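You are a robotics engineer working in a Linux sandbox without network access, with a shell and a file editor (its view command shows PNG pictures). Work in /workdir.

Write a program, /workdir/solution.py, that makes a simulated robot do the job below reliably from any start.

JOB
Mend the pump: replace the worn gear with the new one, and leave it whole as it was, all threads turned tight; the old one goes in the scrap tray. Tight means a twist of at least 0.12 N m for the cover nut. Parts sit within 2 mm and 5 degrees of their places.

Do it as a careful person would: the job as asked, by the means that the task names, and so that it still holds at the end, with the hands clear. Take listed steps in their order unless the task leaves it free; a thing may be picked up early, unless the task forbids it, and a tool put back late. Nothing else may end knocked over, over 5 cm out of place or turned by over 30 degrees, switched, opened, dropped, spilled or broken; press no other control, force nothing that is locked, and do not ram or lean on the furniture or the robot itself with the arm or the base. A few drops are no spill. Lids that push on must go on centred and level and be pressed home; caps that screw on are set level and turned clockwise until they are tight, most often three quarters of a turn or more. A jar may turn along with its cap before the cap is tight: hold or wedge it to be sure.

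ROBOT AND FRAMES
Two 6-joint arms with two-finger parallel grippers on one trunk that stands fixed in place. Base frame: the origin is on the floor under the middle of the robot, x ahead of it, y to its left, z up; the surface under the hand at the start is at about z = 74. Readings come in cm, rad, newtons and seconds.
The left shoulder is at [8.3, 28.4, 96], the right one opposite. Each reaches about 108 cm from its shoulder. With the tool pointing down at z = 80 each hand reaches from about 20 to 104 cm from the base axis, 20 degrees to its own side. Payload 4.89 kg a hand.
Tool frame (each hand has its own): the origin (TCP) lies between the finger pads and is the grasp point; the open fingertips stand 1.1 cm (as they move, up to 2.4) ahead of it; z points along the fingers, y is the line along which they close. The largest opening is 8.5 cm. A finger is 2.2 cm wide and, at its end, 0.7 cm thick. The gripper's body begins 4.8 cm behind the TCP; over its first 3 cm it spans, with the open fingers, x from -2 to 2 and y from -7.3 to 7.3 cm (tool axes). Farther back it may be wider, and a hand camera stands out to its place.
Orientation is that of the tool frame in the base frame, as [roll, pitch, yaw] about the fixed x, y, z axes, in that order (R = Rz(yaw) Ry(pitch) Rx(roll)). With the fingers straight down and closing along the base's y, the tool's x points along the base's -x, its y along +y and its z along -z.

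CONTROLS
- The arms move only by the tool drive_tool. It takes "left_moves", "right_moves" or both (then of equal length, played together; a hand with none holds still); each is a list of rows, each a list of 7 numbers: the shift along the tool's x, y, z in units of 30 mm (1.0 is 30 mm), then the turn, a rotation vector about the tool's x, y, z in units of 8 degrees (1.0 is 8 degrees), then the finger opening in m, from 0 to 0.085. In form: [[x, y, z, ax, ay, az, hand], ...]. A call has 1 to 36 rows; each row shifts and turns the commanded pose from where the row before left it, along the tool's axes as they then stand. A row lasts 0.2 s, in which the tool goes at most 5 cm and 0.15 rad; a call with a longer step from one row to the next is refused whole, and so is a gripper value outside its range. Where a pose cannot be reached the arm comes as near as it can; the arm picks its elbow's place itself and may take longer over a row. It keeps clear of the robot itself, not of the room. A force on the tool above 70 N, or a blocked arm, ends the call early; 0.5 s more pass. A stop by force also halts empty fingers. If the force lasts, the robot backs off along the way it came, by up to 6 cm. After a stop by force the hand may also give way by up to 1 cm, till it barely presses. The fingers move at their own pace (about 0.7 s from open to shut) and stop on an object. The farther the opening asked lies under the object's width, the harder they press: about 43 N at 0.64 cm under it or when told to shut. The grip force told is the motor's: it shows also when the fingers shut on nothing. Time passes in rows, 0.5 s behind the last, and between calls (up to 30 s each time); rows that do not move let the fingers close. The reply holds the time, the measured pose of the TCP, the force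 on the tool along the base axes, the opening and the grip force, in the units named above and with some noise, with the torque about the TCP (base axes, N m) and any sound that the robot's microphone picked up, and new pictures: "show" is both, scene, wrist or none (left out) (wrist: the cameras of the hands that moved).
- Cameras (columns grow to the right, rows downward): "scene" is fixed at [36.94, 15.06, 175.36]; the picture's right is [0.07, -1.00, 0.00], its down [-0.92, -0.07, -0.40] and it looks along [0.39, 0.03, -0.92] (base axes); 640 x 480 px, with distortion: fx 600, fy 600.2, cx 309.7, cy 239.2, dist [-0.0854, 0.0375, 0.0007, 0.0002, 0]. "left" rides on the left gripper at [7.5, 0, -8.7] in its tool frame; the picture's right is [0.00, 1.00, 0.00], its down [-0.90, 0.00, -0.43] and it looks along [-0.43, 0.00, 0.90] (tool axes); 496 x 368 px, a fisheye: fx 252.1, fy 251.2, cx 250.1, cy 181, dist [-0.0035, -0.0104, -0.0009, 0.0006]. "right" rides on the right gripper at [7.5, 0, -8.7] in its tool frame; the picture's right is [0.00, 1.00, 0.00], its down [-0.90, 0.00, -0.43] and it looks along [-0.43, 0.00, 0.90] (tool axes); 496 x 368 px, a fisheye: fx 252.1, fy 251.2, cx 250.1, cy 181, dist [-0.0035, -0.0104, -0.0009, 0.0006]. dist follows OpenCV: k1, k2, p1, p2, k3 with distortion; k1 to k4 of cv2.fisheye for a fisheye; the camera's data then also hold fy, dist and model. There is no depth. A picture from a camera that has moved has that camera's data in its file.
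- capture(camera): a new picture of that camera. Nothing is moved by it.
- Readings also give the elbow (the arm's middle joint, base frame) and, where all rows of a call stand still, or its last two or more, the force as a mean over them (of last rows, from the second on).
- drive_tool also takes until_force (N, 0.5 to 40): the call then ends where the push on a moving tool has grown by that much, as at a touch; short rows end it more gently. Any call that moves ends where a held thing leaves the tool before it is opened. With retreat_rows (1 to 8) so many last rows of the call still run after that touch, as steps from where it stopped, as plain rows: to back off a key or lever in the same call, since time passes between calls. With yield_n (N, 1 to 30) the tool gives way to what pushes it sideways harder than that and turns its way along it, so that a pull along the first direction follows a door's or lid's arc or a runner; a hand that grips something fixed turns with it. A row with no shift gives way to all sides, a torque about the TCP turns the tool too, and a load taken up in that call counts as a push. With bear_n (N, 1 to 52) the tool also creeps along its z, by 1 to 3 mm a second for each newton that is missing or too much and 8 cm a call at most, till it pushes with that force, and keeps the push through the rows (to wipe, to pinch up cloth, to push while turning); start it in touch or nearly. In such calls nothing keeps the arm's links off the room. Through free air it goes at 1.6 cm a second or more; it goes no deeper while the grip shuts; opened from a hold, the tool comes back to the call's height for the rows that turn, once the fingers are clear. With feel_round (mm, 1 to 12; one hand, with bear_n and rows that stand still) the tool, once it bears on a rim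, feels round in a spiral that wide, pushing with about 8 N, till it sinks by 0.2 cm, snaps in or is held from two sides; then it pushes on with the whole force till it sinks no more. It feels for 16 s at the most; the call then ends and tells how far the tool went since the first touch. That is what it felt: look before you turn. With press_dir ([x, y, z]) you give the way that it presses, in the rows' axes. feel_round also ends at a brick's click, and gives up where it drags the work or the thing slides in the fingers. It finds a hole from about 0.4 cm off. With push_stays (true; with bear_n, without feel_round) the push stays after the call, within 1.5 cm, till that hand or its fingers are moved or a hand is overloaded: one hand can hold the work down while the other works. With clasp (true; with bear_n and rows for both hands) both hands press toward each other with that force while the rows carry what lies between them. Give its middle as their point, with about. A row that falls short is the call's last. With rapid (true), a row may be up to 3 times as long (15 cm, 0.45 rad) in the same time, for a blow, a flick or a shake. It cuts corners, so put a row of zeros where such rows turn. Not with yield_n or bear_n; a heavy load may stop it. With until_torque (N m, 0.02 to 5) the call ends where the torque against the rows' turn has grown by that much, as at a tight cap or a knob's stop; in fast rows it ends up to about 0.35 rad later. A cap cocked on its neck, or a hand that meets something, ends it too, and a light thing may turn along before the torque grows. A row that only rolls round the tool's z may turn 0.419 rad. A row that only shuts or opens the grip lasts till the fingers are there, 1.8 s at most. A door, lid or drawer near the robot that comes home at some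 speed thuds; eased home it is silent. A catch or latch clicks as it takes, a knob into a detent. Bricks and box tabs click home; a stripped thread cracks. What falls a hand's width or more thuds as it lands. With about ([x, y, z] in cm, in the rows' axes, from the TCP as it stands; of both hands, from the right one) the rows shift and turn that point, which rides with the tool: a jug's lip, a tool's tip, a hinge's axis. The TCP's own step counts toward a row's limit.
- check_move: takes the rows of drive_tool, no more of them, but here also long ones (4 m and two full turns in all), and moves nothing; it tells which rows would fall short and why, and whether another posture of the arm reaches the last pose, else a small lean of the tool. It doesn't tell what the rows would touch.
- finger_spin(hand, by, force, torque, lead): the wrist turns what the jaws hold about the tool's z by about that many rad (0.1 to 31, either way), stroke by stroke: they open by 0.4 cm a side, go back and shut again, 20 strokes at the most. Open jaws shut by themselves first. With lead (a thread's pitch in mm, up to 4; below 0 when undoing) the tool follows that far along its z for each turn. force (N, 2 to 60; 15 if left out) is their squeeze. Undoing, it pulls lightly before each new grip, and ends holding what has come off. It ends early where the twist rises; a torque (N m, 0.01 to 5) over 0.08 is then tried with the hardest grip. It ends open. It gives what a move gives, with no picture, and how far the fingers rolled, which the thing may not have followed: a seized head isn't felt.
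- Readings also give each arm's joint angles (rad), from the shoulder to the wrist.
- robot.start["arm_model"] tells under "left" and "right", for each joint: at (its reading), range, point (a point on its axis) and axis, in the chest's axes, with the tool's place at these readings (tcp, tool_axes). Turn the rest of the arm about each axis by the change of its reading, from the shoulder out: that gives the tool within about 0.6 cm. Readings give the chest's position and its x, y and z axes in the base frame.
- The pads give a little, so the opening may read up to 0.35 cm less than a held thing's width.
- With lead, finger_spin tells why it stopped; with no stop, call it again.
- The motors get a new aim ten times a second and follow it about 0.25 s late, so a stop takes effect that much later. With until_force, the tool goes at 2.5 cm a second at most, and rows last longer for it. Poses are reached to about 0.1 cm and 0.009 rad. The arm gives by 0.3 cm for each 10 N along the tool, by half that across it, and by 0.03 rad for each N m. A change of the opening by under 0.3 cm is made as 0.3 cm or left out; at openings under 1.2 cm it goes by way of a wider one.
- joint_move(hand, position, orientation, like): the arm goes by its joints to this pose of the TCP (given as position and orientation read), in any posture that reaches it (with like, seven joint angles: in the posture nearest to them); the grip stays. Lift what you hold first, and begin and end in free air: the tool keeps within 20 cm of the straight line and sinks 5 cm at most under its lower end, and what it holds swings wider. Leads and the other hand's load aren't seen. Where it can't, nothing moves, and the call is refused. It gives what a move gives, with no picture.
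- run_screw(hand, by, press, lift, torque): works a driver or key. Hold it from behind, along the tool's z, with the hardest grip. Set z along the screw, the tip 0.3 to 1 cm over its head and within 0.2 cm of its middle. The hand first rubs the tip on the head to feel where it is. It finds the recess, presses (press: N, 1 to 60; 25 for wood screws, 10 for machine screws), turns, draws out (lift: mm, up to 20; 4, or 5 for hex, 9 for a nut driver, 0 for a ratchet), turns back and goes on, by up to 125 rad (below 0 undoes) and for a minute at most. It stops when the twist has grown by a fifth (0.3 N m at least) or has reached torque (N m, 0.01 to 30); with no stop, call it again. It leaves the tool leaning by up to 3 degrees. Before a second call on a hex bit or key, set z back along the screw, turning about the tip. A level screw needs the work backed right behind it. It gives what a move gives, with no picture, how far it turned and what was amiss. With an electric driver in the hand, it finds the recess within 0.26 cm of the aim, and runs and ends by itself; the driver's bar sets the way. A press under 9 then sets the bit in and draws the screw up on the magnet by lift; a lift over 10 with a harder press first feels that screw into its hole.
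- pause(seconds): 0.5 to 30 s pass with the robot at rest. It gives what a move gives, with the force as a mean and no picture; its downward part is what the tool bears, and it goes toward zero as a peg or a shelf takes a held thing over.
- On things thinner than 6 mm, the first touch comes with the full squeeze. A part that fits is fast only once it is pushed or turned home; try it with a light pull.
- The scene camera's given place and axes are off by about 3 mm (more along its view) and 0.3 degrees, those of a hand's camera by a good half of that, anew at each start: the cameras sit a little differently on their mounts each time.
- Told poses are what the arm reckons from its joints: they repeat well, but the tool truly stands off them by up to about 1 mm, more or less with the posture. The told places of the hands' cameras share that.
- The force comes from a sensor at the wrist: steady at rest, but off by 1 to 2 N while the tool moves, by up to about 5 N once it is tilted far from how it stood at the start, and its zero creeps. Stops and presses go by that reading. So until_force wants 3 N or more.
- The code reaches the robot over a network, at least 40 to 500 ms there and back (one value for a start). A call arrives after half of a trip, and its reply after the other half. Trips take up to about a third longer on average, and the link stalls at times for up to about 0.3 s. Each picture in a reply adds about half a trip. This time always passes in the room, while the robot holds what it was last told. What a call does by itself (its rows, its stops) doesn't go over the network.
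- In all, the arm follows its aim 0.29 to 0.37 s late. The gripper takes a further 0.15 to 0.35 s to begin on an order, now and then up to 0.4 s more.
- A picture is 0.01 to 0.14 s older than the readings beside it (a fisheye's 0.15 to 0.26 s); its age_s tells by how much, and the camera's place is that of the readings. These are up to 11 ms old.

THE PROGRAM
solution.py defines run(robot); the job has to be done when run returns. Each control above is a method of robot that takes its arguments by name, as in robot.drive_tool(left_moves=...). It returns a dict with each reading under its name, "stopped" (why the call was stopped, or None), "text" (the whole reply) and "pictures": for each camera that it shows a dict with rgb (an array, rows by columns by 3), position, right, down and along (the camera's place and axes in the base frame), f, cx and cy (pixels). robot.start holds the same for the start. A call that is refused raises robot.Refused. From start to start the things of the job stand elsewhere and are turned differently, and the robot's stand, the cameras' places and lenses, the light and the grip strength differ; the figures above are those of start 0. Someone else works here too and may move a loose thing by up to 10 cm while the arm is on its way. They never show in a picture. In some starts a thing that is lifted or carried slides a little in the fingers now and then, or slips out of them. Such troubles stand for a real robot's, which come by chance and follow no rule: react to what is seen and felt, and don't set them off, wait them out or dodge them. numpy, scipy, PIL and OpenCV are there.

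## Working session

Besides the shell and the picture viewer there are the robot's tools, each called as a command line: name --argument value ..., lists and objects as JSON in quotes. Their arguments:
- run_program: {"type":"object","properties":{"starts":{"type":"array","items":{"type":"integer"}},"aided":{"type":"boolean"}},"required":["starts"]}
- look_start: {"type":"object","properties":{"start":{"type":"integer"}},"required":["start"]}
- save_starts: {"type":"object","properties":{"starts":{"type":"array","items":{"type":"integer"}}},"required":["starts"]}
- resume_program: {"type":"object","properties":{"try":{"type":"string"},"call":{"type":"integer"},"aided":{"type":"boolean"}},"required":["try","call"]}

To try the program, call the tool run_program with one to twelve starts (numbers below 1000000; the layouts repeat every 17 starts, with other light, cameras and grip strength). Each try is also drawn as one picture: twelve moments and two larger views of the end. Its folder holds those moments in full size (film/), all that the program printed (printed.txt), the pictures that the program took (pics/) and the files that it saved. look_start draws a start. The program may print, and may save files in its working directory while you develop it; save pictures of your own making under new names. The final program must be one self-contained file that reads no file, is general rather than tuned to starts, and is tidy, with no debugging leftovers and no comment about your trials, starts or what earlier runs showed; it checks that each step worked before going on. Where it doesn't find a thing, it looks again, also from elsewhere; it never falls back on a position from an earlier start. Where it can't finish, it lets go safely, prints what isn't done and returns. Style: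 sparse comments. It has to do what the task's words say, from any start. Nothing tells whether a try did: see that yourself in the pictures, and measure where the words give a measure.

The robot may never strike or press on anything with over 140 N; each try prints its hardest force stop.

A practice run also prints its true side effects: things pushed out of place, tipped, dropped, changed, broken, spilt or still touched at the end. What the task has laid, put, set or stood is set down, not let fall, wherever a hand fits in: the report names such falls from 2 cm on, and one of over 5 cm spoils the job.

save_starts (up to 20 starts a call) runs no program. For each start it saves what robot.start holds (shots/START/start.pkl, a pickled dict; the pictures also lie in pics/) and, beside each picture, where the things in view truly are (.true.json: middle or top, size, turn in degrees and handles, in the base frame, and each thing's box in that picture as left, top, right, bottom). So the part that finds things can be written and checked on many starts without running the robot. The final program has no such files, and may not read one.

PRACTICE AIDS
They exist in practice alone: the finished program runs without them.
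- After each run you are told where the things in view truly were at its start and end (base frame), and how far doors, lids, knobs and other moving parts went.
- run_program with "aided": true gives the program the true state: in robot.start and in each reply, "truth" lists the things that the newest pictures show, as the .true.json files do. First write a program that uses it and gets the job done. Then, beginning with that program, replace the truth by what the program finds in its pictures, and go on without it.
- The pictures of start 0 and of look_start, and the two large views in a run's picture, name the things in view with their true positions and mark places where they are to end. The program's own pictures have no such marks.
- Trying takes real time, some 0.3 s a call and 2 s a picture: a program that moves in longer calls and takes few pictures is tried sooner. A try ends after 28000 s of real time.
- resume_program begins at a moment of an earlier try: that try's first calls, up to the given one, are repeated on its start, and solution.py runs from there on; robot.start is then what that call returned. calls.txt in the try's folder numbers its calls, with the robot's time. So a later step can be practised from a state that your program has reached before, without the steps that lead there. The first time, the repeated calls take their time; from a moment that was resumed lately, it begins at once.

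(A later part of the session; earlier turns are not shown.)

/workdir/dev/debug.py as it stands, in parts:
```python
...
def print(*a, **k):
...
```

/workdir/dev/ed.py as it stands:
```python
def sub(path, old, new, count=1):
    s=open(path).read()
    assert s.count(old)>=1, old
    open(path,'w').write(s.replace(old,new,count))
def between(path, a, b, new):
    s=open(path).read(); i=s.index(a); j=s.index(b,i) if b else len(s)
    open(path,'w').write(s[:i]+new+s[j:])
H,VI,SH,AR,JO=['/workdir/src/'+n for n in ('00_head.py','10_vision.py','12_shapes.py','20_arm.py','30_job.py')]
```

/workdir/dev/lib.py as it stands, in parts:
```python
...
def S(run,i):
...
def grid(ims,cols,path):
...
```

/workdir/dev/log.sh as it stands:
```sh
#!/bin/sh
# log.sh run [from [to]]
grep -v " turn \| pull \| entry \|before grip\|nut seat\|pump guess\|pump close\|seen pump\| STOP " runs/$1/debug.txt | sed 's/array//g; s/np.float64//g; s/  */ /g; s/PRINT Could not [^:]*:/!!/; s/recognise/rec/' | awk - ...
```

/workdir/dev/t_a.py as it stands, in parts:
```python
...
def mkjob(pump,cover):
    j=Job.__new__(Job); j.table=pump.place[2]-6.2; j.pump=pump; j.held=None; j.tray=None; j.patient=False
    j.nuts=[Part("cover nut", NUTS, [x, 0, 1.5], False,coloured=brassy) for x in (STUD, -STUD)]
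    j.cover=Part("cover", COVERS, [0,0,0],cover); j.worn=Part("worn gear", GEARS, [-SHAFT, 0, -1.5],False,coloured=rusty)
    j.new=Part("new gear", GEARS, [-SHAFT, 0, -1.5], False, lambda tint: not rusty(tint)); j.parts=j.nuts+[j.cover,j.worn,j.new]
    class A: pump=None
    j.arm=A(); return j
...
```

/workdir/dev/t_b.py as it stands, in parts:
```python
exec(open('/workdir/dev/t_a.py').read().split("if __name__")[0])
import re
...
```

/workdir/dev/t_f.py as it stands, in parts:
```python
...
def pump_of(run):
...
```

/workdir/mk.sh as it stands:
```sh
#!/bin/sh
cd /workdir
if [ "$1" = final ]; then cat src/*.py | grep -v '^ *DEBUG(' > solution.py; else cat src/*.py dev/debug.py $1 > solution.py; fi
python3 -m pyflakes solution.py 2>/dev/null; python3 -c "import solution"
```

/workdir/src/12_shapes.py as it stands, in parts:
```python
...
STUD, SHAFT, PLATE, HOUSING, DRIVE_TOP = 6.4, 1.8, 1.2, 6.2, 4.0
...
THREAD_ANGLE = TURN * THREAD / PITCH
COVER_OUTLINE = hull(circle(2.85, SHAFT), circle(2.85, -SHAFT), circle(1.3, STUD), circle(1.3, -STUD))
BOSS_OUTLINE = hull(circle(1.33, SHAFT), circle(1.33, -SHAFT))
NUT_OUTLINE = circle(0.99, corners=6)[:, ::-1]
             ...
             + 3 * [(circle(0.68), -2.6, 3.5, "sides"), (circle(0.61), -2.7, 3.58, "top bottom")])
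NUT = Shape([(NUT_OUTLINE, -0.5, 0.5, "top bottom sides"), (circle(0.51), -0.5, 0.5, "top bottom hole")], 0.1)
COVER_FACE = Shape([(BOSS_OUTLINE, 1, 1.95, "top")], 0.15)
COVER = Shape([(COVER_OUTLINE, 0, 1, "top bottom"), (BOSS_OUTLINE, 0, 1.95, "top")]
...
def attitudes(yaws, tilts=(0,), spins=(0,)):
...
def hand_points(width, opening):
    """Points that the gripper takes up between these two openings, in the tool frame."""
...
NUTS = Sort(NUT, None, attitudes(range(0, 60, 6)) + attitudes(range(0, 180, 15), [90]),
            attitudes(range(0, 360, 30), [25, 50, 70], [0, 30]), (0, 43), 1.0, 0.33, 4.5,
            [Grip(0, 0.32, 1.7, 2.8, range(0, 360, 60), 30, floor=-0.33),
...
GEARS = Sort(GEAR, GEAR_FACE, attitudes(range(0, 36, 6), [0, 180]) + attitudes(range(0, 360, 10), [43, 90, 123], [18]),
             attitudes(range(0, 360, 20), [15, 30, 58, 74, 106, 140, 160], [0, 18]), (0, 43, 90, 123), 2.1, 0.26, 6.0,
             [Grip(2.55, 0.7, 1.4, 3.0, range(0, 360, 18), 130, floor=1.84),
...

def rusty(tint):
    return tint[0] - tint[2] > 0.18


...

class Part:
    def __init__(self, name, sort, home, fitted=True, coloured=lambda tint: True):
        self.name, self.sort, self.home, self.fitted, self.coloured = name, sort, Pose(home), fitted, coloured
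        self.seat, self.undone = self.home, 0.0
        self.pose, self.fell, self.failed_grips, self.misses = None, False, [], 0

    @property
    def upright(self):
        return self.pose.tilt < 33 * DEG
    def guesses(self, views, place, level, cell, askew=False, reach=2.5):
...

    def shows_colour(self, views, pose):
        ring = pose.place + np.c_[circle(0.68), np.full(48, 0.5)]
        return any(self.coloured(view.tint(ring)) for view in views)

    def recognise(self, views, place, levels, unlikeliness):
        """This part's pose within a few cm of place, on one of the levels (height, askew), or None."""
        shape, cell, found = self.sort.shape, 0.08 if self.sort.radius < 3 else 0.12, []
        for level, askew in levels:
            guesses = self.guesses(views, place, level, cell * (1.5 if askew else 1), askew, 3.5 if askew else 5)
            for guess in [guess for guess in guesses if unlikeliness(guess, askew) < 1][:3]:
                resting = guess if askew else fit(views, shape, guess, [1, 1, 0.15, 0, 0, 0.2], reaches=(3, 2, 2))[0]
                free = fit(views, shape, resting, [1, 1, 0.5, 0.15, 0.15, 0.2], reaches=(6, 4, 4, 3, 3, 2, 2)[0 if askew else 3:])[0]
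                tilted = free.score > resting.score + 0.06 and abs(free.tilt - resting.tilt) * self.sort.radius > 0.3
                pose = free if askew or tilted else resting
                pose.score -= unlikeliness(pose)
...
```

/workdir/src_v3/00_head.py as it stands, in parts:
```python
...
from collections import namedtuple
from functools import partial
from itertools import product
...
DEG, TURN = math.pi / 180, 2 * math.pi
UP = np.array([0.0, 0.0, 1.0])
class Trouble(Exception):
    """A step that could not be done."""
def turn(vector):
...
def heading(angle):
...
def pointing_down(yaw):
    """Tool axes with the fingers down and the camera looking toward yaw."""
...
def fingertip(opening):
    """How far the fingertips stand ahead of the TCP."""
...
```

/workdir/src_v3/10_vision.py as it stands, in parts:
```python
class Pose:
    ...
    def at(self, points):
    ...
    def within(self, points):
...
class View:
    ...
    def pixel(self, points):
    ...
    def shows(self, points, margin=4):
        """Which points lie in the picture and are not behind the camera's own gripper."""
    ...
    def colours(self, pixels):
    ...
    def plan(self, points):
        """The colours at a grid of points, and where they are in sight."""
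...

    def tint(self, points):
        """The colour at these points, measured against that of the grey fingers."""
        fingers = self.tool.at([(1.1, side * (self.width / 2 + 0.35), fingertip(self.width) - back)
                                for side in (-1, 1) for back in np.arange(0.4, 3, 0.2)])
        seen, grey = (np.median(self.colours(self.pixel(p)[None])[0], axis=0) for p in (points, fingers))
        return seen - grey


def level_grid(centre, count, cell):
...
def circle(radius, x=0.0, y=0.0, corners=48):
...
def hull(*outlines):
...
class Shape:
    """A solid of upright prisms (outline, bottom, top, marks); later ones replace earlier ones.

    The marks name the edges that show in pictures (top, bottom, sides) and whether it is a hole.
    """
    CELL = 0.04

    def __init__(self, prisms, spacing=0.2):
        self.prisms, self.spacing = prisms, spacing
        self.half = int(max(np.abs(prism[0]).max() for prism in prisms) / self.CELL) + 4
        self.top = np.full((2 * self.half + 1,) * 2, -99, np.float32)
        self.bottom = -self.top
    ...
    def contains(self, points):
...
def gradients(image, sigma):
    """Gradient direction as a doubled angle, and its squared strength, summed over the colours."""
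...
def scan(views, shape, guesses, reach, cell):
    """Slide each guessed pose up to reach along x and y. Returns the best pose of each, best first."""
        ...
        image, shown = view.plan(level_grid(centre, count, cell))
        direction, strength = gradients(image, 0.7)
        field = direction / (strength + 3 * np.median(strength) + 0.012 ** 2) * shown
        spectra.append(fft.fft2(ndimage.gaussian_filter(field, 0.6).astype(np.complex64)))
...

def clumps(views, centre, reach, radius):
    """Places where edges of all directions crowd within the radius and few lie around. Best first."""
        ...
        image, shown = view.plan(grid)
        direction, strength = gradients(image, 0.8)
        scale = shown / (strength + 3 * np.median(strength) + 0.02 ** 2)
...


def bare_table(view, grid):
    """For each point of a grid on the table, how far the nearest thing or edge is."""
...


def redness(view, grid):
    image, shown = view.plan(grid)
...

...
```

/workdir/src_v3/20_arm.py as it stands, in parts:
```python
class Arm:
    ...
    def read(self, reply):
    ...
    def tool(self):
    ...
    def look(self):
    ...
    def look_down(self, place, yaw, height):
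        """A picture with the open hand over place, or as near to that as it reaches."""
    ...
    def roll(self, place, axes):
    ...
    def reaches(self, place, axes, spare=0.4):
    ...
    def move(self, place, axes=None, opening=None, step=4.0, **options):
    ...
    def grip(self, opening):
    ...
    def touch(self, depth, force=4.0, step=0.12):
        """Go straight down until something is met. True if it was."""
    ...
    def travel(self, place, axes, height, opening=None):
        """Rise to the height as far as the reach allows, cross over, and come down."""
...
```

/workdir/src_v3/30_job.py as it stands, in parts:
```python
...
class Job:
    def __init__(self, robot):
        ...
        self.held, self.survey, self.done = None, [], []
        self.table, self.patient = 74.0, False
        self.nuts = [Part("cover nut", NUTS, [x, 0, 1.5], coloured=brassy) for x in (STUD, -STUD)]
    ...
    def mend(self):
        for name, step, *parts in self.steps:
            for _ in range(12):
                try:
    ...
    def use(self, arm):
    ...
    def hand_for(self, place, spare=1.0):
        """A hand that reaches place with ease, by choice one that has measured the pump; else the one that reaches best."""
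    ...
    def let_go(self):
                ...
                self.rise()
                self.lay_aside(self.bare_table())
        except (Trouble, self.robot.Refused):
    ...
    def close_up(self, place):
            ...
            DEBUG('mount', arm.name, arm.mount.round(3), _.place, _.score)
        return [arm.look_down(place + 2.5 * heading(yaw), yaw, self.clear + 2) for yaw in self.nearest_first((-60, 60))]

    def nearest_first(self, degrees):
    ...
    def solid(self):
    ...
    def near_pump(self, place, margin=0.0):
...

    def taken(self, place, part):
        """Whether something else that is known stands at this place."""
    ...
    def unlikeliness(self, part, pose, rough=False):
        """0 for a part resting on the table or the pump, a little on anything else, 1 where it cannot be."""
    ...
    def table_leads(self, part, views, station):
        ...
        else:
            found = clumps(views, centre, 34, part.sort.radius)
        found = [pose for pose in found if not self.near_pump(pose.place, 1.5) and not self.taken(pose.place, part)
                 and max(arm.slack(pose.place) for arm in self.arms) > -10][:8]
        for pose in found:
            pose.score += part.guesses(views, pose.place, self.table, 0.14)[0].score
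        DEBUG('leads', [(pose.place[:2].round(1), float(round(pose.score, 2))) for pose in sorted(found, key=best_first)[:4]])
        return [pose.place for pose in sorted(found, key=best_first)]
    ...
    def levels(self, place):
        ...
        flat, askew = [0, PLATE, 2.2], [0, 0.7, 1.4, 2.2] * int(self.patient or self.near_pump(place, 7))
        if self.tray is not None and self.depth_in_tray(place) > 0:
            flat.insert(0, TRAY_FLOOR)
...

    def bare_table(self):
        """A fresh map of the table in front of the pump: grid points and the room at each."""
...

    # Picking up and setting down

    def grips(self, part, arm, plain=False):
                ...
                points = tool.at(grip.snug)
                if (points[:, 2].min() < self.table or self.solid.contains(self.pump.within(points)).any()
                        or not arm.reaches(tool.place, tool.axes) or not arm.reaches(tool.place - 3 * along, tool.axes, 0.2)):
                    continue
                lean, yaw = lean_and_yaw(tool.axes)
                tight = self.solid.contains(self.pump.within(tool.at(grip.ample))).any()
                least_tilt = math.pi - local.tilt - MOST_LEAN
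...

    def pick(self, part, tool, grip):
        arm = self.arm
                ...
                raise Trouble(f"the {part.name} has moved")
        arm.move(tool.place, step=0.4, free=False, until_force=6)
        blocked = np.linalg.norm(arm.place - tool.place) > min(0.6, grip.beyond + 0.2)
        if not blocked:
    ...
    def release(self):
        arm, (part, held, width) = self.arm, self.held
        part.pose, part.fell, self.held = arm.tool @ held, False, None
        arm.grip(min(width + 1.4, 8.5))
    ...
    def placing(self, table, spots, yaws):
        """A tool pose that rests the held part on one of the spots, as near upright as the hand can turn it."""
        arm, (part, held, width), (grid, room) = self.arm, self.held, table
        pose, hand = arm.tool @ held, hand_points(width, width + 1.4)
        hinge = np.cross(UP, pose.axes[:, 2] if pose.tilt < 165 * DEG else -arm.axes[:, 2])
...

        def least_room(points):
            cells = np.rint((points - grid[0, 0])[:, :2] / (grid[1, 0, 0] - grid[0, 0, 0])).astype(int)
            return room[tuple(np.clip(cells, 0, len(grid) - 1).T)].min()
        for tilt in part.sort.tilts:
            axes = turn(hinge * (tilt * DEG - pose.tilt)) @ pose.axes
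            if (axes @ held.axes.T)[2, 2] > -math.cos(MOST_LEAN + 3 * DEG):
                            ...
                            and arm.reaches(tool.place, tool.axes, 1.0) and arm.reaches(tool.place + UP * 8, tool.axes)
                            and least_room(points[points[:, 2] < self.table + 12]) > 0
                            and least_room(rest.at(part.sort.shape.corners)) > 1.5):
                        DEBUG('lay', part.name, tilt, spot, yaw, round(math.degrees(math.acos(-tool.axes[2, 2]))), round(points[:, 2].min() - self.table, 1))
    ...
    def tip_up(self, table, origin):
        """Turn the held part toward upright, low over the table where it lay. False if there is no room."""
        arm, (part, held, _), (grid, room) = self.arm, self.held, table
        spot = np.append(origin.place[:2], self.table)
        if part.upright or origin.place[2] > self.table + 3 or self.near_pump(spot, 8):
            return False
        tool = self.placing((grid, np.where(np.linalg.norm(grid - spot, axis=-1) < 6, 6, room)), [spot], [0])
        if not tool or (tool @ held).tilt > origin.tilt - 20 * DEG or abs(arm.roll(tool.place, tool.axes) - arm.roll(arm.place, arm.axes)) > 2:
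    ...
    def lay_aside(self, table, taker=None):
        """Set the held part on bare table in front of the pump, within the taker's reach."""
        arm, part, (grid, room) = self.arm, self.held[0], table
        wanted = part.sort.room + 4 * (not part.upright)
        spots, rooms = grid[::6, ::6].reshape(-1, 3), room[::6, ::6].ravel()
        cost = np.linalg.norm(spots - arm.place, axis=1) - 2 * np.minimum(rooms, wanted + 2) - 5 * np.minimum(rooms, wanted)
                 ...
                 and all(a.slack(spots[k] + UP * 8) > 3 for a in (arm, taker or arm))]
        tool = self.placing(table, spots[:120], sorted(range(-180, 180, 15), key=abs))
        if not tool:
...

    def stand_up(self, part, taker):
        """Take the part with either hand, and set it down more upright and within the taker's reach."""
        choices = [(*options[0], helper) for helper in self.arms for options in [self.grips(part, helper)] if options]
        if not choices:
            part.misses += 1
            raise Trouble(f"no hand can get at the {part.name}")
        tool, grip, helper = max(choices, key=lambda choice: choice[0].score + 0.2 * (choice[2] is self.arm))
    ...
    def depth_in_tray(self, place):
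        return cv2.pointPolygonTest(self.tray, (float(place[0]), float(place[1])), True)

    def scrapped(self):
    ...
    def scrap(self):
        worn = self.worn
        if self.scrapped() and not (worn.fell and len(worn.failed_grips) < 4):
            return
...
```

```bash
cd /workdir && python3 - <<'EOF'
exec(open('dev/ed.py').read())
sub(VI,'''    The marks name the edges that show in pictures (top, bottom, sides) and whether it is a hole.
    """
    CELL = 0.04

    def __init__(self, prisms, spacing=0.2):
        self.prisms, self.spacing = prisms, spacing
''','''    The marks name the edges that show in pictures (top, bottom, sides) and whether it is a hole.
    The tones mix a picture's colours so that the shape stands out.
    """
    CELL = 0.04

    def __init__(self, prisms, spacing=0.2, tones=np.eye(3)):
        self.prisms, self.spacing, self.tones = prisms, spacing, np.float32(tones)
''')
sub(VI,'''        direction, strength = gradients(image, 0.7)
''','''        direction, strength = gradients(image @ shape.tones, 0.7)
''')
sub(VI,'''def clumps(views, centre, reach, radius):''','''def clumps(views, centre, reach, radius, tones):''')
sub(VI,'''gradients(image, 0.8)''','''gradients(image @ tones, 0.8)''')
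sub(VI,'''    def tint(self, points):
        """The colour at these points, measured against that of the grey fingers."""
        fingers = self.tool.at([(1.1, side * (self.width / 2 + 0.35), fingertip(self.width) - back)
                                for side in (-1, 1) for back in np.arange(0.4, 3, 0.2)])
        seen, grey = (np.median(self.colours(self.pixel(p)[None])[0], axis=0) for p in (points, fingers))
        return seen - grey
''','''    def tints(self, points):
        """The colours at these points, measured against that of the grey fingers."""
        fingers = self.tool.at([(1.1, side * (self.width / 2 + 0.35), fingertip(self.width) - back)
                                for side in (-1, 1) for back in np.arange(0.4, 3, 0.2)])
        seen, grey = (self.colours(self.pixel(p)[None])[0] for p in (points, fingers))
        return seen - np.median(grey, axis=0)
''')
sub(SH,'''NUT = Shape([(NUT_OUTLINE, -0.5, 0.5, "top bottom sides"), (circle(0.51), -0.5, 0.5, "top bottom hole")], 0.1)
''','''NUT = Shape([(NUT_OUTLINE, -0.5, 0.5, "top bottom sides"), (circle(0.51), -0.5, 0.5, "top bottom hole")], 0.1,
            np.outer(YELLOW, [1, 1, 0]))
''')
sub(SH,'''COVER_OUTLINE = hull(''','''YELLOW, RUST = np.array([0, 1, -1]), np.array([1, 0, -1])
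RING = np.c_[circle(0.68), np.zeros(48)]
COVER_OUTLINE = hull(''')
between(SH,'def rusty(tint):','class Part:','''def rusty(view, pose):
    return np.median(view.tints(pose.at(RING)) @ RUST) > 0.18


def bright(view, pose):
    return not rusty(view, pose)


def brassy(view, pose):
    """Whether the picture is yellow at the pose and not around it."""
    inner, outer = (view.tints(points) @ YELLOW for points in (pose.at(RING), pose.place + 2.5 * RING))
    return np.percentile(inner, 30) - np.percentile(outer, 75) > 0.12


''')
sub(SH,'coloured=lambda tint: True','coloured=lambda view, pose: True')
between(SH,'    def shows_colour(','    def recognise(','''    def shows_colour(self, views, pose):
        return any(self.coloured(view, pose) for view in views if view.tool and view.shows(pose.place))

''')
sub(SH,'(0, 43), 1.0, 0.33, 4.5','(0, 43), 1.0, 0.28, 4.5')
sub(SH,'attitudes(range(0, 360, 20), [15, 30, 58, 74, 106, 140, 160], [0, 18]), (0, 43, 90, 123), 2.1, 0.26, 6.0,',
 'attitudes(range(0, 360, 15), [15, 30, 45, 60, 75, 90, 105, 122, 140, 160], [0, 12, 24]),\n             (0, 43, 90, 123), 2.1, 0.26, 6.0,')
sub(SH,'if unlikeliness(guess, askew) < 1][:3]:','if unlikeliness(guess, askew) < 1][:8 if askew else 4]:')
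sub(JO,'False, lambda tint: not rusty(tint))','False, bright)')
sub(JO,'''            found = clumps(views, centre, 34, part.sort.radius)
        found = [pose for pose in found if not self.near_pump(pose.place, 1.5) and not self.taken(pose.place, part)
                 and max(arm.slack(pose.place) for arm in self.arms) > -10][:8]
        for pose in found:
            pose.score += part.guesses(views, pose.place, self.table, 0.14)[0].score
''','''            found = clumps(views, centre, 34, part.sort.radius, part.sort.shape.tones)
        found = [pose for pose in found if not self.near_pump(pose.place, 1.5) and not self.taken(pose.place, part)
                 and max(arm.slack(pose.place) for arm in self.arms) > -10][:10]
        for pose in found:
            guess = part.guesses(views, pose.place, self.table, 0.14)[0]
            pose.score += guess.score + 0.4 * part.shows_colour(views, guess)
''')
s=open('dev/t_a.py').read().replace('False, lambda tint: not rusty(tint))','False, bright)'); open('dev/t_a.py','w').write(s)
EOF
cat > dev/t_l.py <<'EOF'
exec(open('/workdir/dev/t_f.py').read().split("if __name__=='__main__':\n  ims")[0])
out=[]
def DEBUG(*a): out.append(a)
class A:
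    def slack(s,p): return 5
for run in sorted(r.split('/')[-1] for r in glob.glob('/workdir/runs/0[12]*')):
    if run<'019' or not glob.glob(f'/workdir/runs/{run}/debug.txt'): continue
    names=sorted(glob.glob(f'/workdir/runs/{run}/snap_*')); T=[int(re.search(r'_t(\d+)',n).group(1)) for n in names]
    step='';n=0
    for l in open(f'/workdir/runs/{run}/debug.txt'):
        if ' STEP ' in l: step=l
        m=re.match(r'\s*([\d.]+) leads',l)
        if not m or 'nut' not in step or not pump_of(run): continue
        n+=1
        if n>5: break
        i=max(k for k,x in enumerate(T) if x<=float(m.group(1))+0.6); vs=[S(run,k) for k in (i-2,i-1,i)]
        j=mkjob(pump_of(run),True); j.arms=[A()]
        j.table_leads(j.nuts[0],vs,vs[1].tool.place)
        print(run,m.group(1),sorted({(*x['centre'],x['tilt']) for v in vs for x in v.truth or [] if 'nut' in x['name']}),'\n     ',out[-1][1])
EOF
python3 dev/t_l.py | sed 's/array//g; s/  */ /g'
```

```text
024_start13 365.9 [(58.5, 13.5, 74.5, 0), (69.7, -1.9, 76.1, 90)] 
 [(([58.6, 13.5]), 1.46), (([ 67.2, -11. ]), 0.41), (([ 66.9, -18.3]), 0.41), (([ 80.5, -18.4]), 0.37)]
024_start13 413.1 [(58.5, 13.5, 74.5, 0), (69.7, -1.9, 76.1, 90)] 
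 [(([58.2, 13.6]), 1.45), (([ 67. , -11.2]), 0.5), (([ 66.8, -18.1]), 0.42), (([ 80.3, -18.1]), 0.37)]
024_start13 435.0 [(58.5, 13.5, 74.5, 0), (69.7, -1.9, 76.1, 90)] 
 [(([58.5, 13.3]), 1.43), (([ 67.1, -11.2]), 0.52), (([ 78. , -14.6]), 0.24)]
024_start13 455.7 [(58.5, 13.5, 74.5, 0), (69.7, -1.9, 76.1, 90)] 
 [(([ 67.3, -16.8]), 0.58), (([ 67.3, -10.8]), 0.54), (([ 80.9, -10.8]), 0.44), (([ 80.8, -16.9]), 0.41)]
024_start13 489.1 [(58.5, 13.5, 74.5, 0), (69.7, -1.9, 76.1, 90)] 
 [(([58.4, 13. ]), 1.13), (([86.1, 65.6]), 0.13)]
024_start3 335.7 [(42.1, 33.0, 74.5, 0), (55.6, 14.9, 75.7, 0)] 
 [(([42.1, 33.5]), 1.51), (([52.2, 3.7]), 0.58), (([52.1, -2.9]), 0.57), (([62.5, 0.4]), 0.52)]
024_start3 357.1 [(42.1, 33.0, 74.5, 0), (55.6, 14.9, 75.7, 0)] 
 [(([41.9, 33.4]), 1.58), (([52.1, 3.8]), 0.56), (([65. , 3.8]), 0.53), (([62.4, -0.2]), 0.45)]
024_start3 378.1 [(42.1, 33.0, 74.5, 0), (55.6, 14.9, 75.7, 0)] 
 [(([42.2, 33. ]), 1.59), (([52.2, 3.7]), 0.61), (([63.1, 0.5]), 0.39), (([55.5, -0.5]), 0.3)]
024_start3 398.9 [(42.1, 33.0, 74.5, 0), (55.6, 14.9, 75.7, 0)] 
 [(([52.3, -1.6]), 0.66), (([55.1, 1.5]), 0.59), (([52.3, 4.5]), 0.59), (([62.9, 1.7]), 0.56)]
024_start3 422.6 [(42.1, 33.0, 74.5, 0), (55.6, 14.9, 75.7, 0)] 
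 [(([42.2, 33.2]), 1.56)]
024_start7 152.2 [(57.2, -16.1, 74.5, 180), (78.5, -26.4, 81.7, 0)] 
 [(([ 56.7, -16. ]), 1.15), (([ 81.1, -29.9]), 0.77), (([ 78.9, -32.2]), 0.7), (([ 72.3, -36.2]), 0.43)]
024_start7 274.1 [(57.2, -16.1, 74.5, 180), (60.3, -28.0, 74.8, 90)] 
 [(([ 57.3, -16.2]), 1.46), (([ 60.2, -27.9]), 1.45), (([ 72.2, -36.3]), 0.56), (([ 72.1, -42.6]), 0.5)]
```

```bash
cd /workdir && python3 - <<'EOF'
exec(open('dev/ed.py').read())
between(VI,'def bare_table(view, grid):','def redness(','''class TableMap:
    """A grid on the table, and for each of its points how far the nearest thing or edge is."""
    CELL = 0.25

    def __init__(self, view, centre):
        self.grid = level_grid(centre, 280, self.CELL)
        image, shown = view.plan(self.grid)
        _, strength = gradients(image, 1.2)
        faint = strength > max(0.014 ** 2, 10 * np.median(strength[shown]))
        edges = ndimage.binary_propagation(faint & (strength > 0.03 ** 2), mask=faint)
        room = ndimage.distance_transform_edt(np.pad(shown & ~edges, 1))[1:-1, 1:-1] * self.CELL
        patches, _ = ndimage.label(room > 1.2)
        self.room = room * (patches == np.argmax(np.bincount(patches.ravel(), (patches > 0).ravel())))

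    def room_at(self, points):
        cells = np.rint((points - self.grid[0, 0])[..., :2] / self.CELL).astype(int)
        return self.room[tuple(np.clip(cells, 0, len(self.grid) - 1).T)]

    def emptied(self, spot, radius):
        """The map once what lay within the radius of the spot has been taken up."""
        emptied = copy(self)
        emptied.room = np.where(np.linalg.norm(self.grid - spot, axis=-1) < radius, radius, self.room)
        return emptied


''')
sub(H,'from functools','from copy import copy\nfrom functools')
between(JO,'    def bare_table(self):','    # Picking up','''    def map_table(self, place=None):
        """A fresh map of the table around place, or else in front of the pump."""
        arm, place = self.arm, self.pump.place - [16, 0, 0] if place is None else place
        if self.held:
            arm.travel(np.append(place[:2], self.table + 26), pointing_down(0), self.table + 26)
        view = arm.look() if self.held else arm.look_down(place, 0, self.table + 30)
        return TableMap(view, np.append(place[:2], self.table))

''')
s=open(JO).read().replace('self.bare_table()','self.map_table()'); open(JO,'w').write(s)
sub(JO,'''        arm, (part, held, width), (grid, room) = self.arm, self.held, table
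''','''        arm, (part, held, width) = self.arm, self.held
''')
between(JO,'''
        def least_room(points):''','''            axes = turn(hinge''','''        for tilt in part.sort.tilts + (180,):
''')
sub(JO,'''least_room(points[points[:, 2] < self.table + 12]) > 0''','''table.room_at(points[points[:, 2] < self.table + 12]).min() > 0''')
sub(JO,'''least_room(rest.at(part.sort.shape.corners)) > 1.5''','''table.room_at(rest.at(part.sort.shape.corners)).min() > 1.5''')
sub(JO,'''        arm, (part, held, _), (grid, room) = self.arm, self.held, table
''','''        arm, (part, held, _) = self.arm, self.held
''')
sub(JO,'''self.placing((grid, np.where(np.linalg.norm(grid - spot, axis=-1) < 6, 6, room)), [spot], [0])''','''self.placing(table.emptied(spot, 6), [spot], [0])''')
sub(JO,'''        arm, part, (grid, room) = self.arm, self.held[0], table
''','''        arm, part = self.arm, self.held[0]
''')
sub(JO,'''grid[::6, ::6].reshape(-1, 3), room[::6, ::6].ravel()''','''table.grid[::6, ::6].reshape(-1, 3), table.room[::6, ::6].ravel()''')
sub(JO,'''        return [arm.look_down(place + 2.5 * heading(yaw), yaw, self.clear + 2) for yaw in self.nearest_first((-60, 60))]
''','''        yaws = self.nearest_first((-90, 0, 90) if self.patient else (-60, 60))
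        return [arm.look_down(place + 2.5 * heading(yaw), yaw, self.clear + 2) for yaw in yaws]
''')
between(JO,'    def pick(self, part, tool, grip):','''        arm.move(tool.place, step=0.4, free=False, until_force=6)
        blocked''','''    def approach(self, part, tool, opening):
        """Stop a little short of the tool pose, and see that the part is still there."""
        part.failed_grips.append(tool)
        self.arm.travel(tool.place - 3 * tool.axes[:, 2], tool.axes, self.clear + 2.5, opening)
        if not part.fitted:
            score = scan([self.arm.look()], part.sort.shape, [part.pose], 0.25, 0.08)[0].score
            DEBUG('before grip', round(score, 2), round(part.pose.score, 2))
            if score < 0.4 * part.pose.score:
                part.misses += 1
                raise Trouble(f"the {part.name} has moved")

    def pick(self, part, tool, grip):
        arm = self.arm
        self.approach(part, tool, grip.opening)
        above = arm.aim
''')
sub(JO,'''    def stand_up(self, part, taker):''','''    def drag(self, part):
        """Draw a part that is hemmed in toward bare table, under the shut fingertips."""
        arm, shape = self.use(self.hand_for(part.pose.place)), part.sort.shape
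        table, hand = self.map_table(part.pose.place), hand_points(0, 0.3)
        top = np.append(part.pose.place[:2], part.pose.at(shape.corners)[:, 2].max())
        body = part.pose.at(0.9 * shape.corners) + UP * 0.4
        options = []
        for yaw, facing, lean in product(range(0, 360, 15), (0, 180), (0, 12)):
            way = heading(yaw * DEG)
            axes = turn(np.cross(UP, way) * lean * DEG) @ pointing_down((yaw + facing) * DEG)
            tool = Pose(top + 0.8 * way - fingertip(0) * axes[:, 2], axes)
            path = np.r_[body, tool.at(hand)] + np.arange(5)[:, None, None] * way
            if not self.solid.contains(self.pump.within(path[1:])).any() and not self.solid.contains(self.pump.within(tool.at(hand))).any() and arm.reaches(tool.place + 4 * way + UP * 3, axes):
                x, y, _ = self.pump.within(top + 4 * way)
                tool.score = (min(table.room_at(top + (part.sort.radius + 4) * way), 4) + math.hypot(max(abs(x) - STUD, 0), y)
                              - 0.05 * lean - 0.5 * abs(arm.roll(tool.place, axes)))
                options.append((tool, way))
        if options:
            tool, way = max(options, key=lambda option: option[0].score)
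            self.approach(part, tool, 0)
            arm.move(tool.place + UP * 0.7)
            met = arm.touch(part.sort.radius + 0.5, force=5)
            DEBUG('drag', part.name, met, (arm.place - tool.place).round(2), way, round(180 - tool.tilt / DEG))
            if met:
                arm.move(arm.aim + 4 * way, step=0.25, free=False, bear_n=7)
            DEBUG('dragged', (arm.place - tool.place).round(2), arm.force)
            arm.move(arm.place + UP * 3)
            part.pose.place, part.failed_grips = part.pose.place + 2 * way, []

    def stand_up(self, part, taker):''')
sub(JO,'''        if not choices:
            part.misses += 1
''','''        if not choices or len(part.failed_grips) > 3:
            part.misses += 1
            self.drag(part)
''')
sub(JO,'for _ in range(12):','for _ in range(16):')
EOF
grep -n "bear_n\|free=" src/20_arm.py | head; python3 dev/resume.py 024_start3 252 1; ./mk.sh dev/x.py
```

```text
91:    def follow(self, poses, free=True, **options):
129:        self.follow(self.line(self.aim, opening=opening), free=opening > self.opening)
139:        stopped = self.move(place - UP * depth, step=step, free=False, until_force=force)
call 112 t 252.0
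```

```bash
cd /workdir && python3 - <<'EOF'
exec(open('dev/ed.py').read())
sub(JO,'''            if not self.solid.contains(self.pump.within(path[1:])).any() and not self.solid.contains(self.pump.within(tool.at(hand))).any() and arm.reaches(tool.place + 4 * way + UP * 3, axes):
''','''            if not self.in_pump(path) and all(arm.reaches(tool.place + step, axes) for step in (UP * 3, 4 * way)):
''')
sub(JO,'''        body = part.pose.at(0.9 * shape.corners) + UP * 0.4
''','''        body = part.pose.at(0.8 * shape.corners) + UP * 0.4
''')
sub(JO,'''            path = np.r_[body, tool.at(hand)] + np.arange(5)[:, None, None] * way
''','''            path = np.r_[body + way, tool.at(hand)] + np.arange(4)[:, None, None] * way
''')
sub(JO,'''    def taken(self, place, part):''','''    def in_pump(self, points):
        return self.solid.contains(self.pump.within(points)).any()

    def taken(self, place, part):''')
sub(JO,'self.solid.contains(self.pump.within(points)).any()\n                        or not','self.in_pump(points)\n                        or not')
sub(JO,'self.solid.contains(self.pump.within(tool.at(grip.ample))).any()','self.in_pump(tool.at(grip.ample))')
sub(JO,'''            part.misses += 1
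            self.drag(part)
''','''            part.misses += 1
            if self.depth_in_tray(part.pose.place) < 0:
                self.drag(part)
            part.failed_grips = []
''')
sub(JO,'''            part.pose.place, part.failed_grips = part.pose.place + 2 * way, []
''','''            part.pose.place = part.pose.place + 3 * way
''')
sub(JO,'''        return cv2.pointPolygonTest(self.tray, (float(place[0]), float(place[1])), True)
''','''        return -1 if self.tray is None else cv2.pointPolygonTest(self.tray, (float(place[0]), float(place[1])), True)
''')
sub(JO,'if self.tray is not None and self.depth_in_tray(place) > 0:','if self.depth_in_tray(place) > 0:')
sub(JO,'not (worn.fell and len(worn.failed_grips) < 4)','not (worn.fell and self.attempt < 10)')
sub(JO,'for _ in range(16):','for self.attempt in range(16):')
sub(JO,'self.table, self.patient = 74.0, False','self.table, self.patient, self.attempt = 74.0, False, 0')
EOF
./mk.sh dev/x.py
```

```text
(no output)
```

resume_program --try "024_start3" --call 112 --aided true

```text
start 3: the program ran to its end; ended at 324 s after 39 calls; force stops 0; side effects: none; picture: runs/025_start3/film.png
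truly, at the start (base frame, cm): long drive gear middle [58.5, 21.8, 80.1], turned -90.0 degrees; new gear middle [43.5, 18.0, 77.1], turned 42.0 degrees; pump cover middle [58.5, 20.0, 81.2], turned -90.0 degrees; cover nut middle [58.5, 26.4, 81.7], turned -90.0 degrees; cover nut middle [58.5, 13.6, 81.7], turned -90.0 degrees; worn gear middle [58.5, 18.2, 79.1], turned -72.0 degrees; scrap tray top [58.5, -13.5, 74.4], turned -90.0 degrees; steel parts tray middle [59.0, 46.5, 74.7], turned -90.0 degrees; scrap tray middle [58.5, -13.5, 75.5], turned -90.0 degrees; wooden gear block middle [58.5, 1.0, 75.1], turned -90.0 degrees
truly, at the end (base frame, cm): long drive gear middle [58.5, 21.8, 80.1], turned -90.0 degrees; new gear middle [43.5, 18.0, 77.1], turned 42.0 degrees; pump cover middle [58.5, 20.0, 81.2], turned -90.0 degrees; cover nut middle [42.1, 33.0, 74.5], turned 133.0 degrees; cover nut middle [37.6, 4.0, 74.5], turned 1.0 degrees; worn gear middle [58.5, 18.2, 79.1], turned -72.0 degrees; scrap tray top [58.5, -13.5, 74.4], turned -90.0 degrees; steel parts tray middle [59.0, 46.5, 74.7], turned -90.0 degrees; scrap tray middle [58.5, -13.5, 75.5], turned -90.0 degrees
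Could not take off the second nut yet: no hand can get at the cover nut.
Could not take off the second nut yet: there is no room for the cover nut.
The pump is mended.
```

```bash
cd /workdir && dev/log.sh 025_start3; python3 dev/resume.py 024_start7 304.5 1; ./mk.sh dev/x.py
```

```text
 252.0 STEP take off the second nut
 257.3 rec cover nut [(0.46, ([55.61, 14.87, 75.83]), 0, 21.5)]
 268.8 drag cover nut True [ 0.07 0.02 -0.12] [-0.97 -0.26 0. ] 12
 272.9 dragged [-3.38 -0.9 -1.33] [1.8 1.1 5. ]
 273.9 !! no hand can get at the cover nut.
 276.8 STEP take off the second nut
 282.1 rec cover nut [(0.53, ([54.4 , 14.6 , 76.16]), 90, 17.2)]
 294.0 gripped cover nut 1.8 [-0. -0. 0.06] [-0.8 0.3 3.7] lean 15 pitch 90
 295.7 !! there is no room for the cover nut.
 299.9 lay cover nut 43 [37.55 4.52 74.06] 90 47 -0.4
 307.8 set down True [ 0.05 -0.04 0.39]
 313.9 STEP take off the second nut
 319.5 rec cover nut [((0.67), ([37.6 , 4.05, 74.62]), 0, 1.1)]
 324.2 PRINT The pump is mended.
call 154 t 304.5
```

```bash
cd /workdir && sed -i 's/spots\[:120\]/spots[:500]/' src/30_job.py && ./mk.sh dev/x.py
```

```text
(no output)
```

resume_program --try "024_start7" --call 154 --aided true

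```text
start 7: the program ran to its end; ended at 408 s after 42 calls; force stops 0; side effects: none; picture: runs/026_start7/film.png
truly, at the start (base frame, cm): long drive gear middle [78.5, -18.2, 80.1], turned -90.0 degrees; new gear middle [89.8, -11.4, 77.1], turned 52.0 degrees; pump cover middle [78.5, -20.0, 81.2], turned -90.0 degrees; cover nut middle [78.5, -13.6, 81.7], turned -90.0 degrees; cover nut middle [78.5, -26.4, 81.7], turned -90.0 degrees; worn gear middle [78.5, -21.8, 79.1], turned -72.0 degrees; scrap tray top [78.5, -53.5, 74.4], turned -90.0 degrees; scrap tray middle [78.5, -53.5, 75.5], turned -90.0 degrees; wooden gear block middle [78.5, -39.0, 75.1], turned -90.0 degrees; steel parts tray middle [79.0, 6.5, 74.7], turned -90.0 degrees
truly, at the end (base frame, cm): long drive gear middle [78.5, -18.2, 80.1], turned -90.0 degrees; new gear middle [89.8, -11.4, 77.1], turned 52.0 degrees; pump cover middle [55.2, -36.5, 75.0], turned 101.0 degrees; cover nut middle [57.2, -16.1, 74.5], turned -168.0 degrees; cover nut middle [60.3, -28.0, 74.8], turned -78.0 degrees; worn gear middle [78.5, -21.8, 79.1], turned -72.0 degrees; scrap tray top [78.5, -53.5, 74.4], turned -90.0 degrees
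Could not take off the cover yet: no hand can get at the cover.
The pump is mended.
```

```bash
cd /workdir && dev/log.sh 026_start7; python3 dev/resume.py 024_start13 263.2 1; ./mk.sh dev/x.py
```

```text
 304.5 STEP take off the cover
 309.2 on seat cover 0.27 [-0.16 -0.29 2.4 ] 1.6
 309.2 rec cover [(0.27, ([ 78.98, -23.32, 82.23]), 180, -71.3)]
 343.0 pump leads [(([ 70.1, -22.2, 77.2]), 0.61), (([ 79.1, -23.3, 82.2]), 0.34), (([ 69.5, -18.9, 77.2]), 0.28), (([ 79.4, -20.3, 80.2]), 0.26)]
 348.2 rec cover [((0.92), ([ 70.06, -22.35, 76.16]), 180, -89.2)]
 359.2 drag cover True [ 0.02 -0.02 -0.09] [-1. 0. 0.] 0
 363.3 dragged [-3.84 -0.01 -0.2 ] [3.5 0.1 8.2]
 364.4 !! no hand can get at the cover.
 367.0 STEP take off the cover
 372.2 rec cover [((0.92), ([ 66.37, -22.31, 76.11]), 180, -89.3)]
 386.0 gripped cover 5.69 [ 0.02 -0. 0.03] [1.8 1.2 0.5] lean 50 pitch 130
 387.6 lay cover 75 [ 56.02 -41.49 74.03] 0 55 5.5
 398.8 set down True [ 0.13 0.02 -0.09]
 407.7 PRINT The pump is mended.
call 112 t 263.2
```

resume_program --try "024_start13" --call 112 --aided true

```text
start 13: the program ran to its end; ended at 299 s after 19 calls; force stops 0; side effects: none; picture: runs/027_start13/film.png
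truly, at the start (base frame, cm): long drive gear middle [73.5, 6.8, 80.1], turned -90.0 degrees; new gear middle [63.4, 3.0, 77.1], turned 149.0 degrees; pump cover middle [73.5, 5.0, 81.2], turned -90.0 degrees; cover nut middle [73.5, 11.4, 81.7], turned -90.0 degrees; cover nut middle [73.5, -1.4, 81.7], turned -90.0 degrees; worn gear middle [73.5, 3.2, 79.1], turned -72.0 degrees; scrap tray top [73.5, -28.5, 74.4], turned -90.0 degrees; scrap tray middle [73.5, -28.5, 75.5], turned -90.0 degrees; steel parts tray middle [74.0, 31.5, 74.7], turned -90.0 degrees; wooden gear block middle [73.5, -14.0, 75.1], turned -90.0 degrees
truly, at the end (base frame, cm): long drive gear middle [73.5, 6.8, 80.1], turned -90.0 degrees; new gear middle [63.4, 3.0, 77.1], turned 149.0 degrees; pump cover middle [73.5, 5.0, 81.2], turned -90.0 degrees; cover nut middle [58.5, 13.5, 74.5], turned 72.0 degrees; cover nut middle [65.2, -1.6, 74.5], turned 5.0 degrees; worn gear middle [73.5, 3.2, 79.1], turned -72.0 degrees; scrap tray top [73.5, -28.5, 74.4], turned -90.0 degrees
Could not take off the second nut yet: no hand can get at the cover nut.
The pump is mended.
```

```bash
cd /workdir && dev/log.sh 027_start13; python3 dev/resume.py 024_start4 1020 1; ./mk.sh dev/x.py
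```

```text
 263.2 STEP take off the second nut
 268.4 rec cover nut [(0.56, ([69.23, -2.3 , 76.14]), 90, 138.9)]
 279.8 drag cover nut True [-0.02 -0.02 -0.09] [-1. 0. 0.] 0
 283.9 dragged [-4.02 -0.01 -0.8 ] [0.5 0.5 0.1]
 285.1 !! no hand can get at the cover nut.
 288.0 STEP take off the second nut
 293.4 rec cover nut [((0.59), ([65.22, -1.63, 74.6 ]), 0, 3.2)]
 298.7 PRINT The pump is mended.
call 427 t 1020.0
```

resume_program --try "024_start4" --call 427 --aided true

```text
start 4: the program ran to its end; ended at 1135 s after 39 calls; force stops 0; side effects: none; picture: runs/028_start4/film.png
truly, at the start (base frame, cm): long drive gear middle [88.5, -8.2, 80.1], turned -90.0 degrees; new gear middle [75.7, -10.3, 77.1], turned 150.0 degrees; pump cover middle [88.5, -10.0, 81.2], turned -90.0 degrees; cover nut middle [88.5, -3.6, 81.7], turned -90.0 degrees; cover nut middle [88.5, -16.4, 81.7], turned -90.0 degrees; worn gear middle [88.5, -11.8, 79.1], turned -72.0 degrees; scrap tray top [88.5, -43.5, 74.4], turned -90.0 degrees; scrap tray middle [88.5, -43.5, 75.5], turned -90.0 degrees; wooden gear block middle [88.5, -29.0, 75.1], turned -90.0 degrees
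truly, at the end (base frame, cm): long drive gear middle [88.5, -8.2, 80.1], turned -90.0 degrees; new gear middle [88.5, -11.8, 79.1], turned -144.0 degrees; pump cover middle [74.1, -3.5, 75.6], turned -162.0 degrees; cover nut middle [73.4, -0.5, 74.5], turned 121.0 degrees; cover nut middle [73.6, -22.5, 74.5], turned 170.0 degrees; worn gear middle [88.5, -43.6, 77.5], turned -91.0 degrees; scrap tray top [88.5, -43.5, 74.4], turned -90.0 degrees
The pump is mended.
```

```bash
cd /workdir && dev/log.sh 028_start4
```

```text
1020.0 STEP fit the new gear
1025.4 on seat new gear 0.13 [0.03 0.15 0.29] 31.9
1025.4 rec new gear [(0.32, ([ 88.56, -11.8 , 80.94]), 42, -150.0)]
1063.9 gripped new gear 1.4 [ 0.04 0.03 -0.03] [ 0.5 -1. 1. ] lean 3 pitch 45
1065.8 lay new gear 0 [ 64.52 -32.94 74. ] 45 45 4.5
1074.4 set down True [-0.03 -0. 0.03]
1085.5 drive -0.2 0.7093523740768433 [ 1.82 0.02 -1.5 ]
1092.4 rec new gear [((0.56), ([ 64.45, -33.11, 76.74]), 0, 4.0)]
1102.7 gripped new gear 1.4 [ 0.02 -0.03 0.03] [0. 0. 1.5] lean 0 pitch 0
1119.1 insert new gear True [ 0.01 -0.04 0.01] [ 0.2 -0.2 -0.5]
1128.7 on seat new gear 0.66 [-0. -0.01 0.09] 18.4
1134.7 PRINT The pump is mended.
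```

```bash
cd /workdir && (cat dev/stress.py; echo "SEED, DROPS = 3, {'cover nut': 1, 'cover': 2, 'worn gear': 1, 'new gear': 2}") > dev/x.py; sed -i "s/> 1900/> 2600/" dev/debug.py; ./mk.sh dev/x.py
```

```text
(no output)
```

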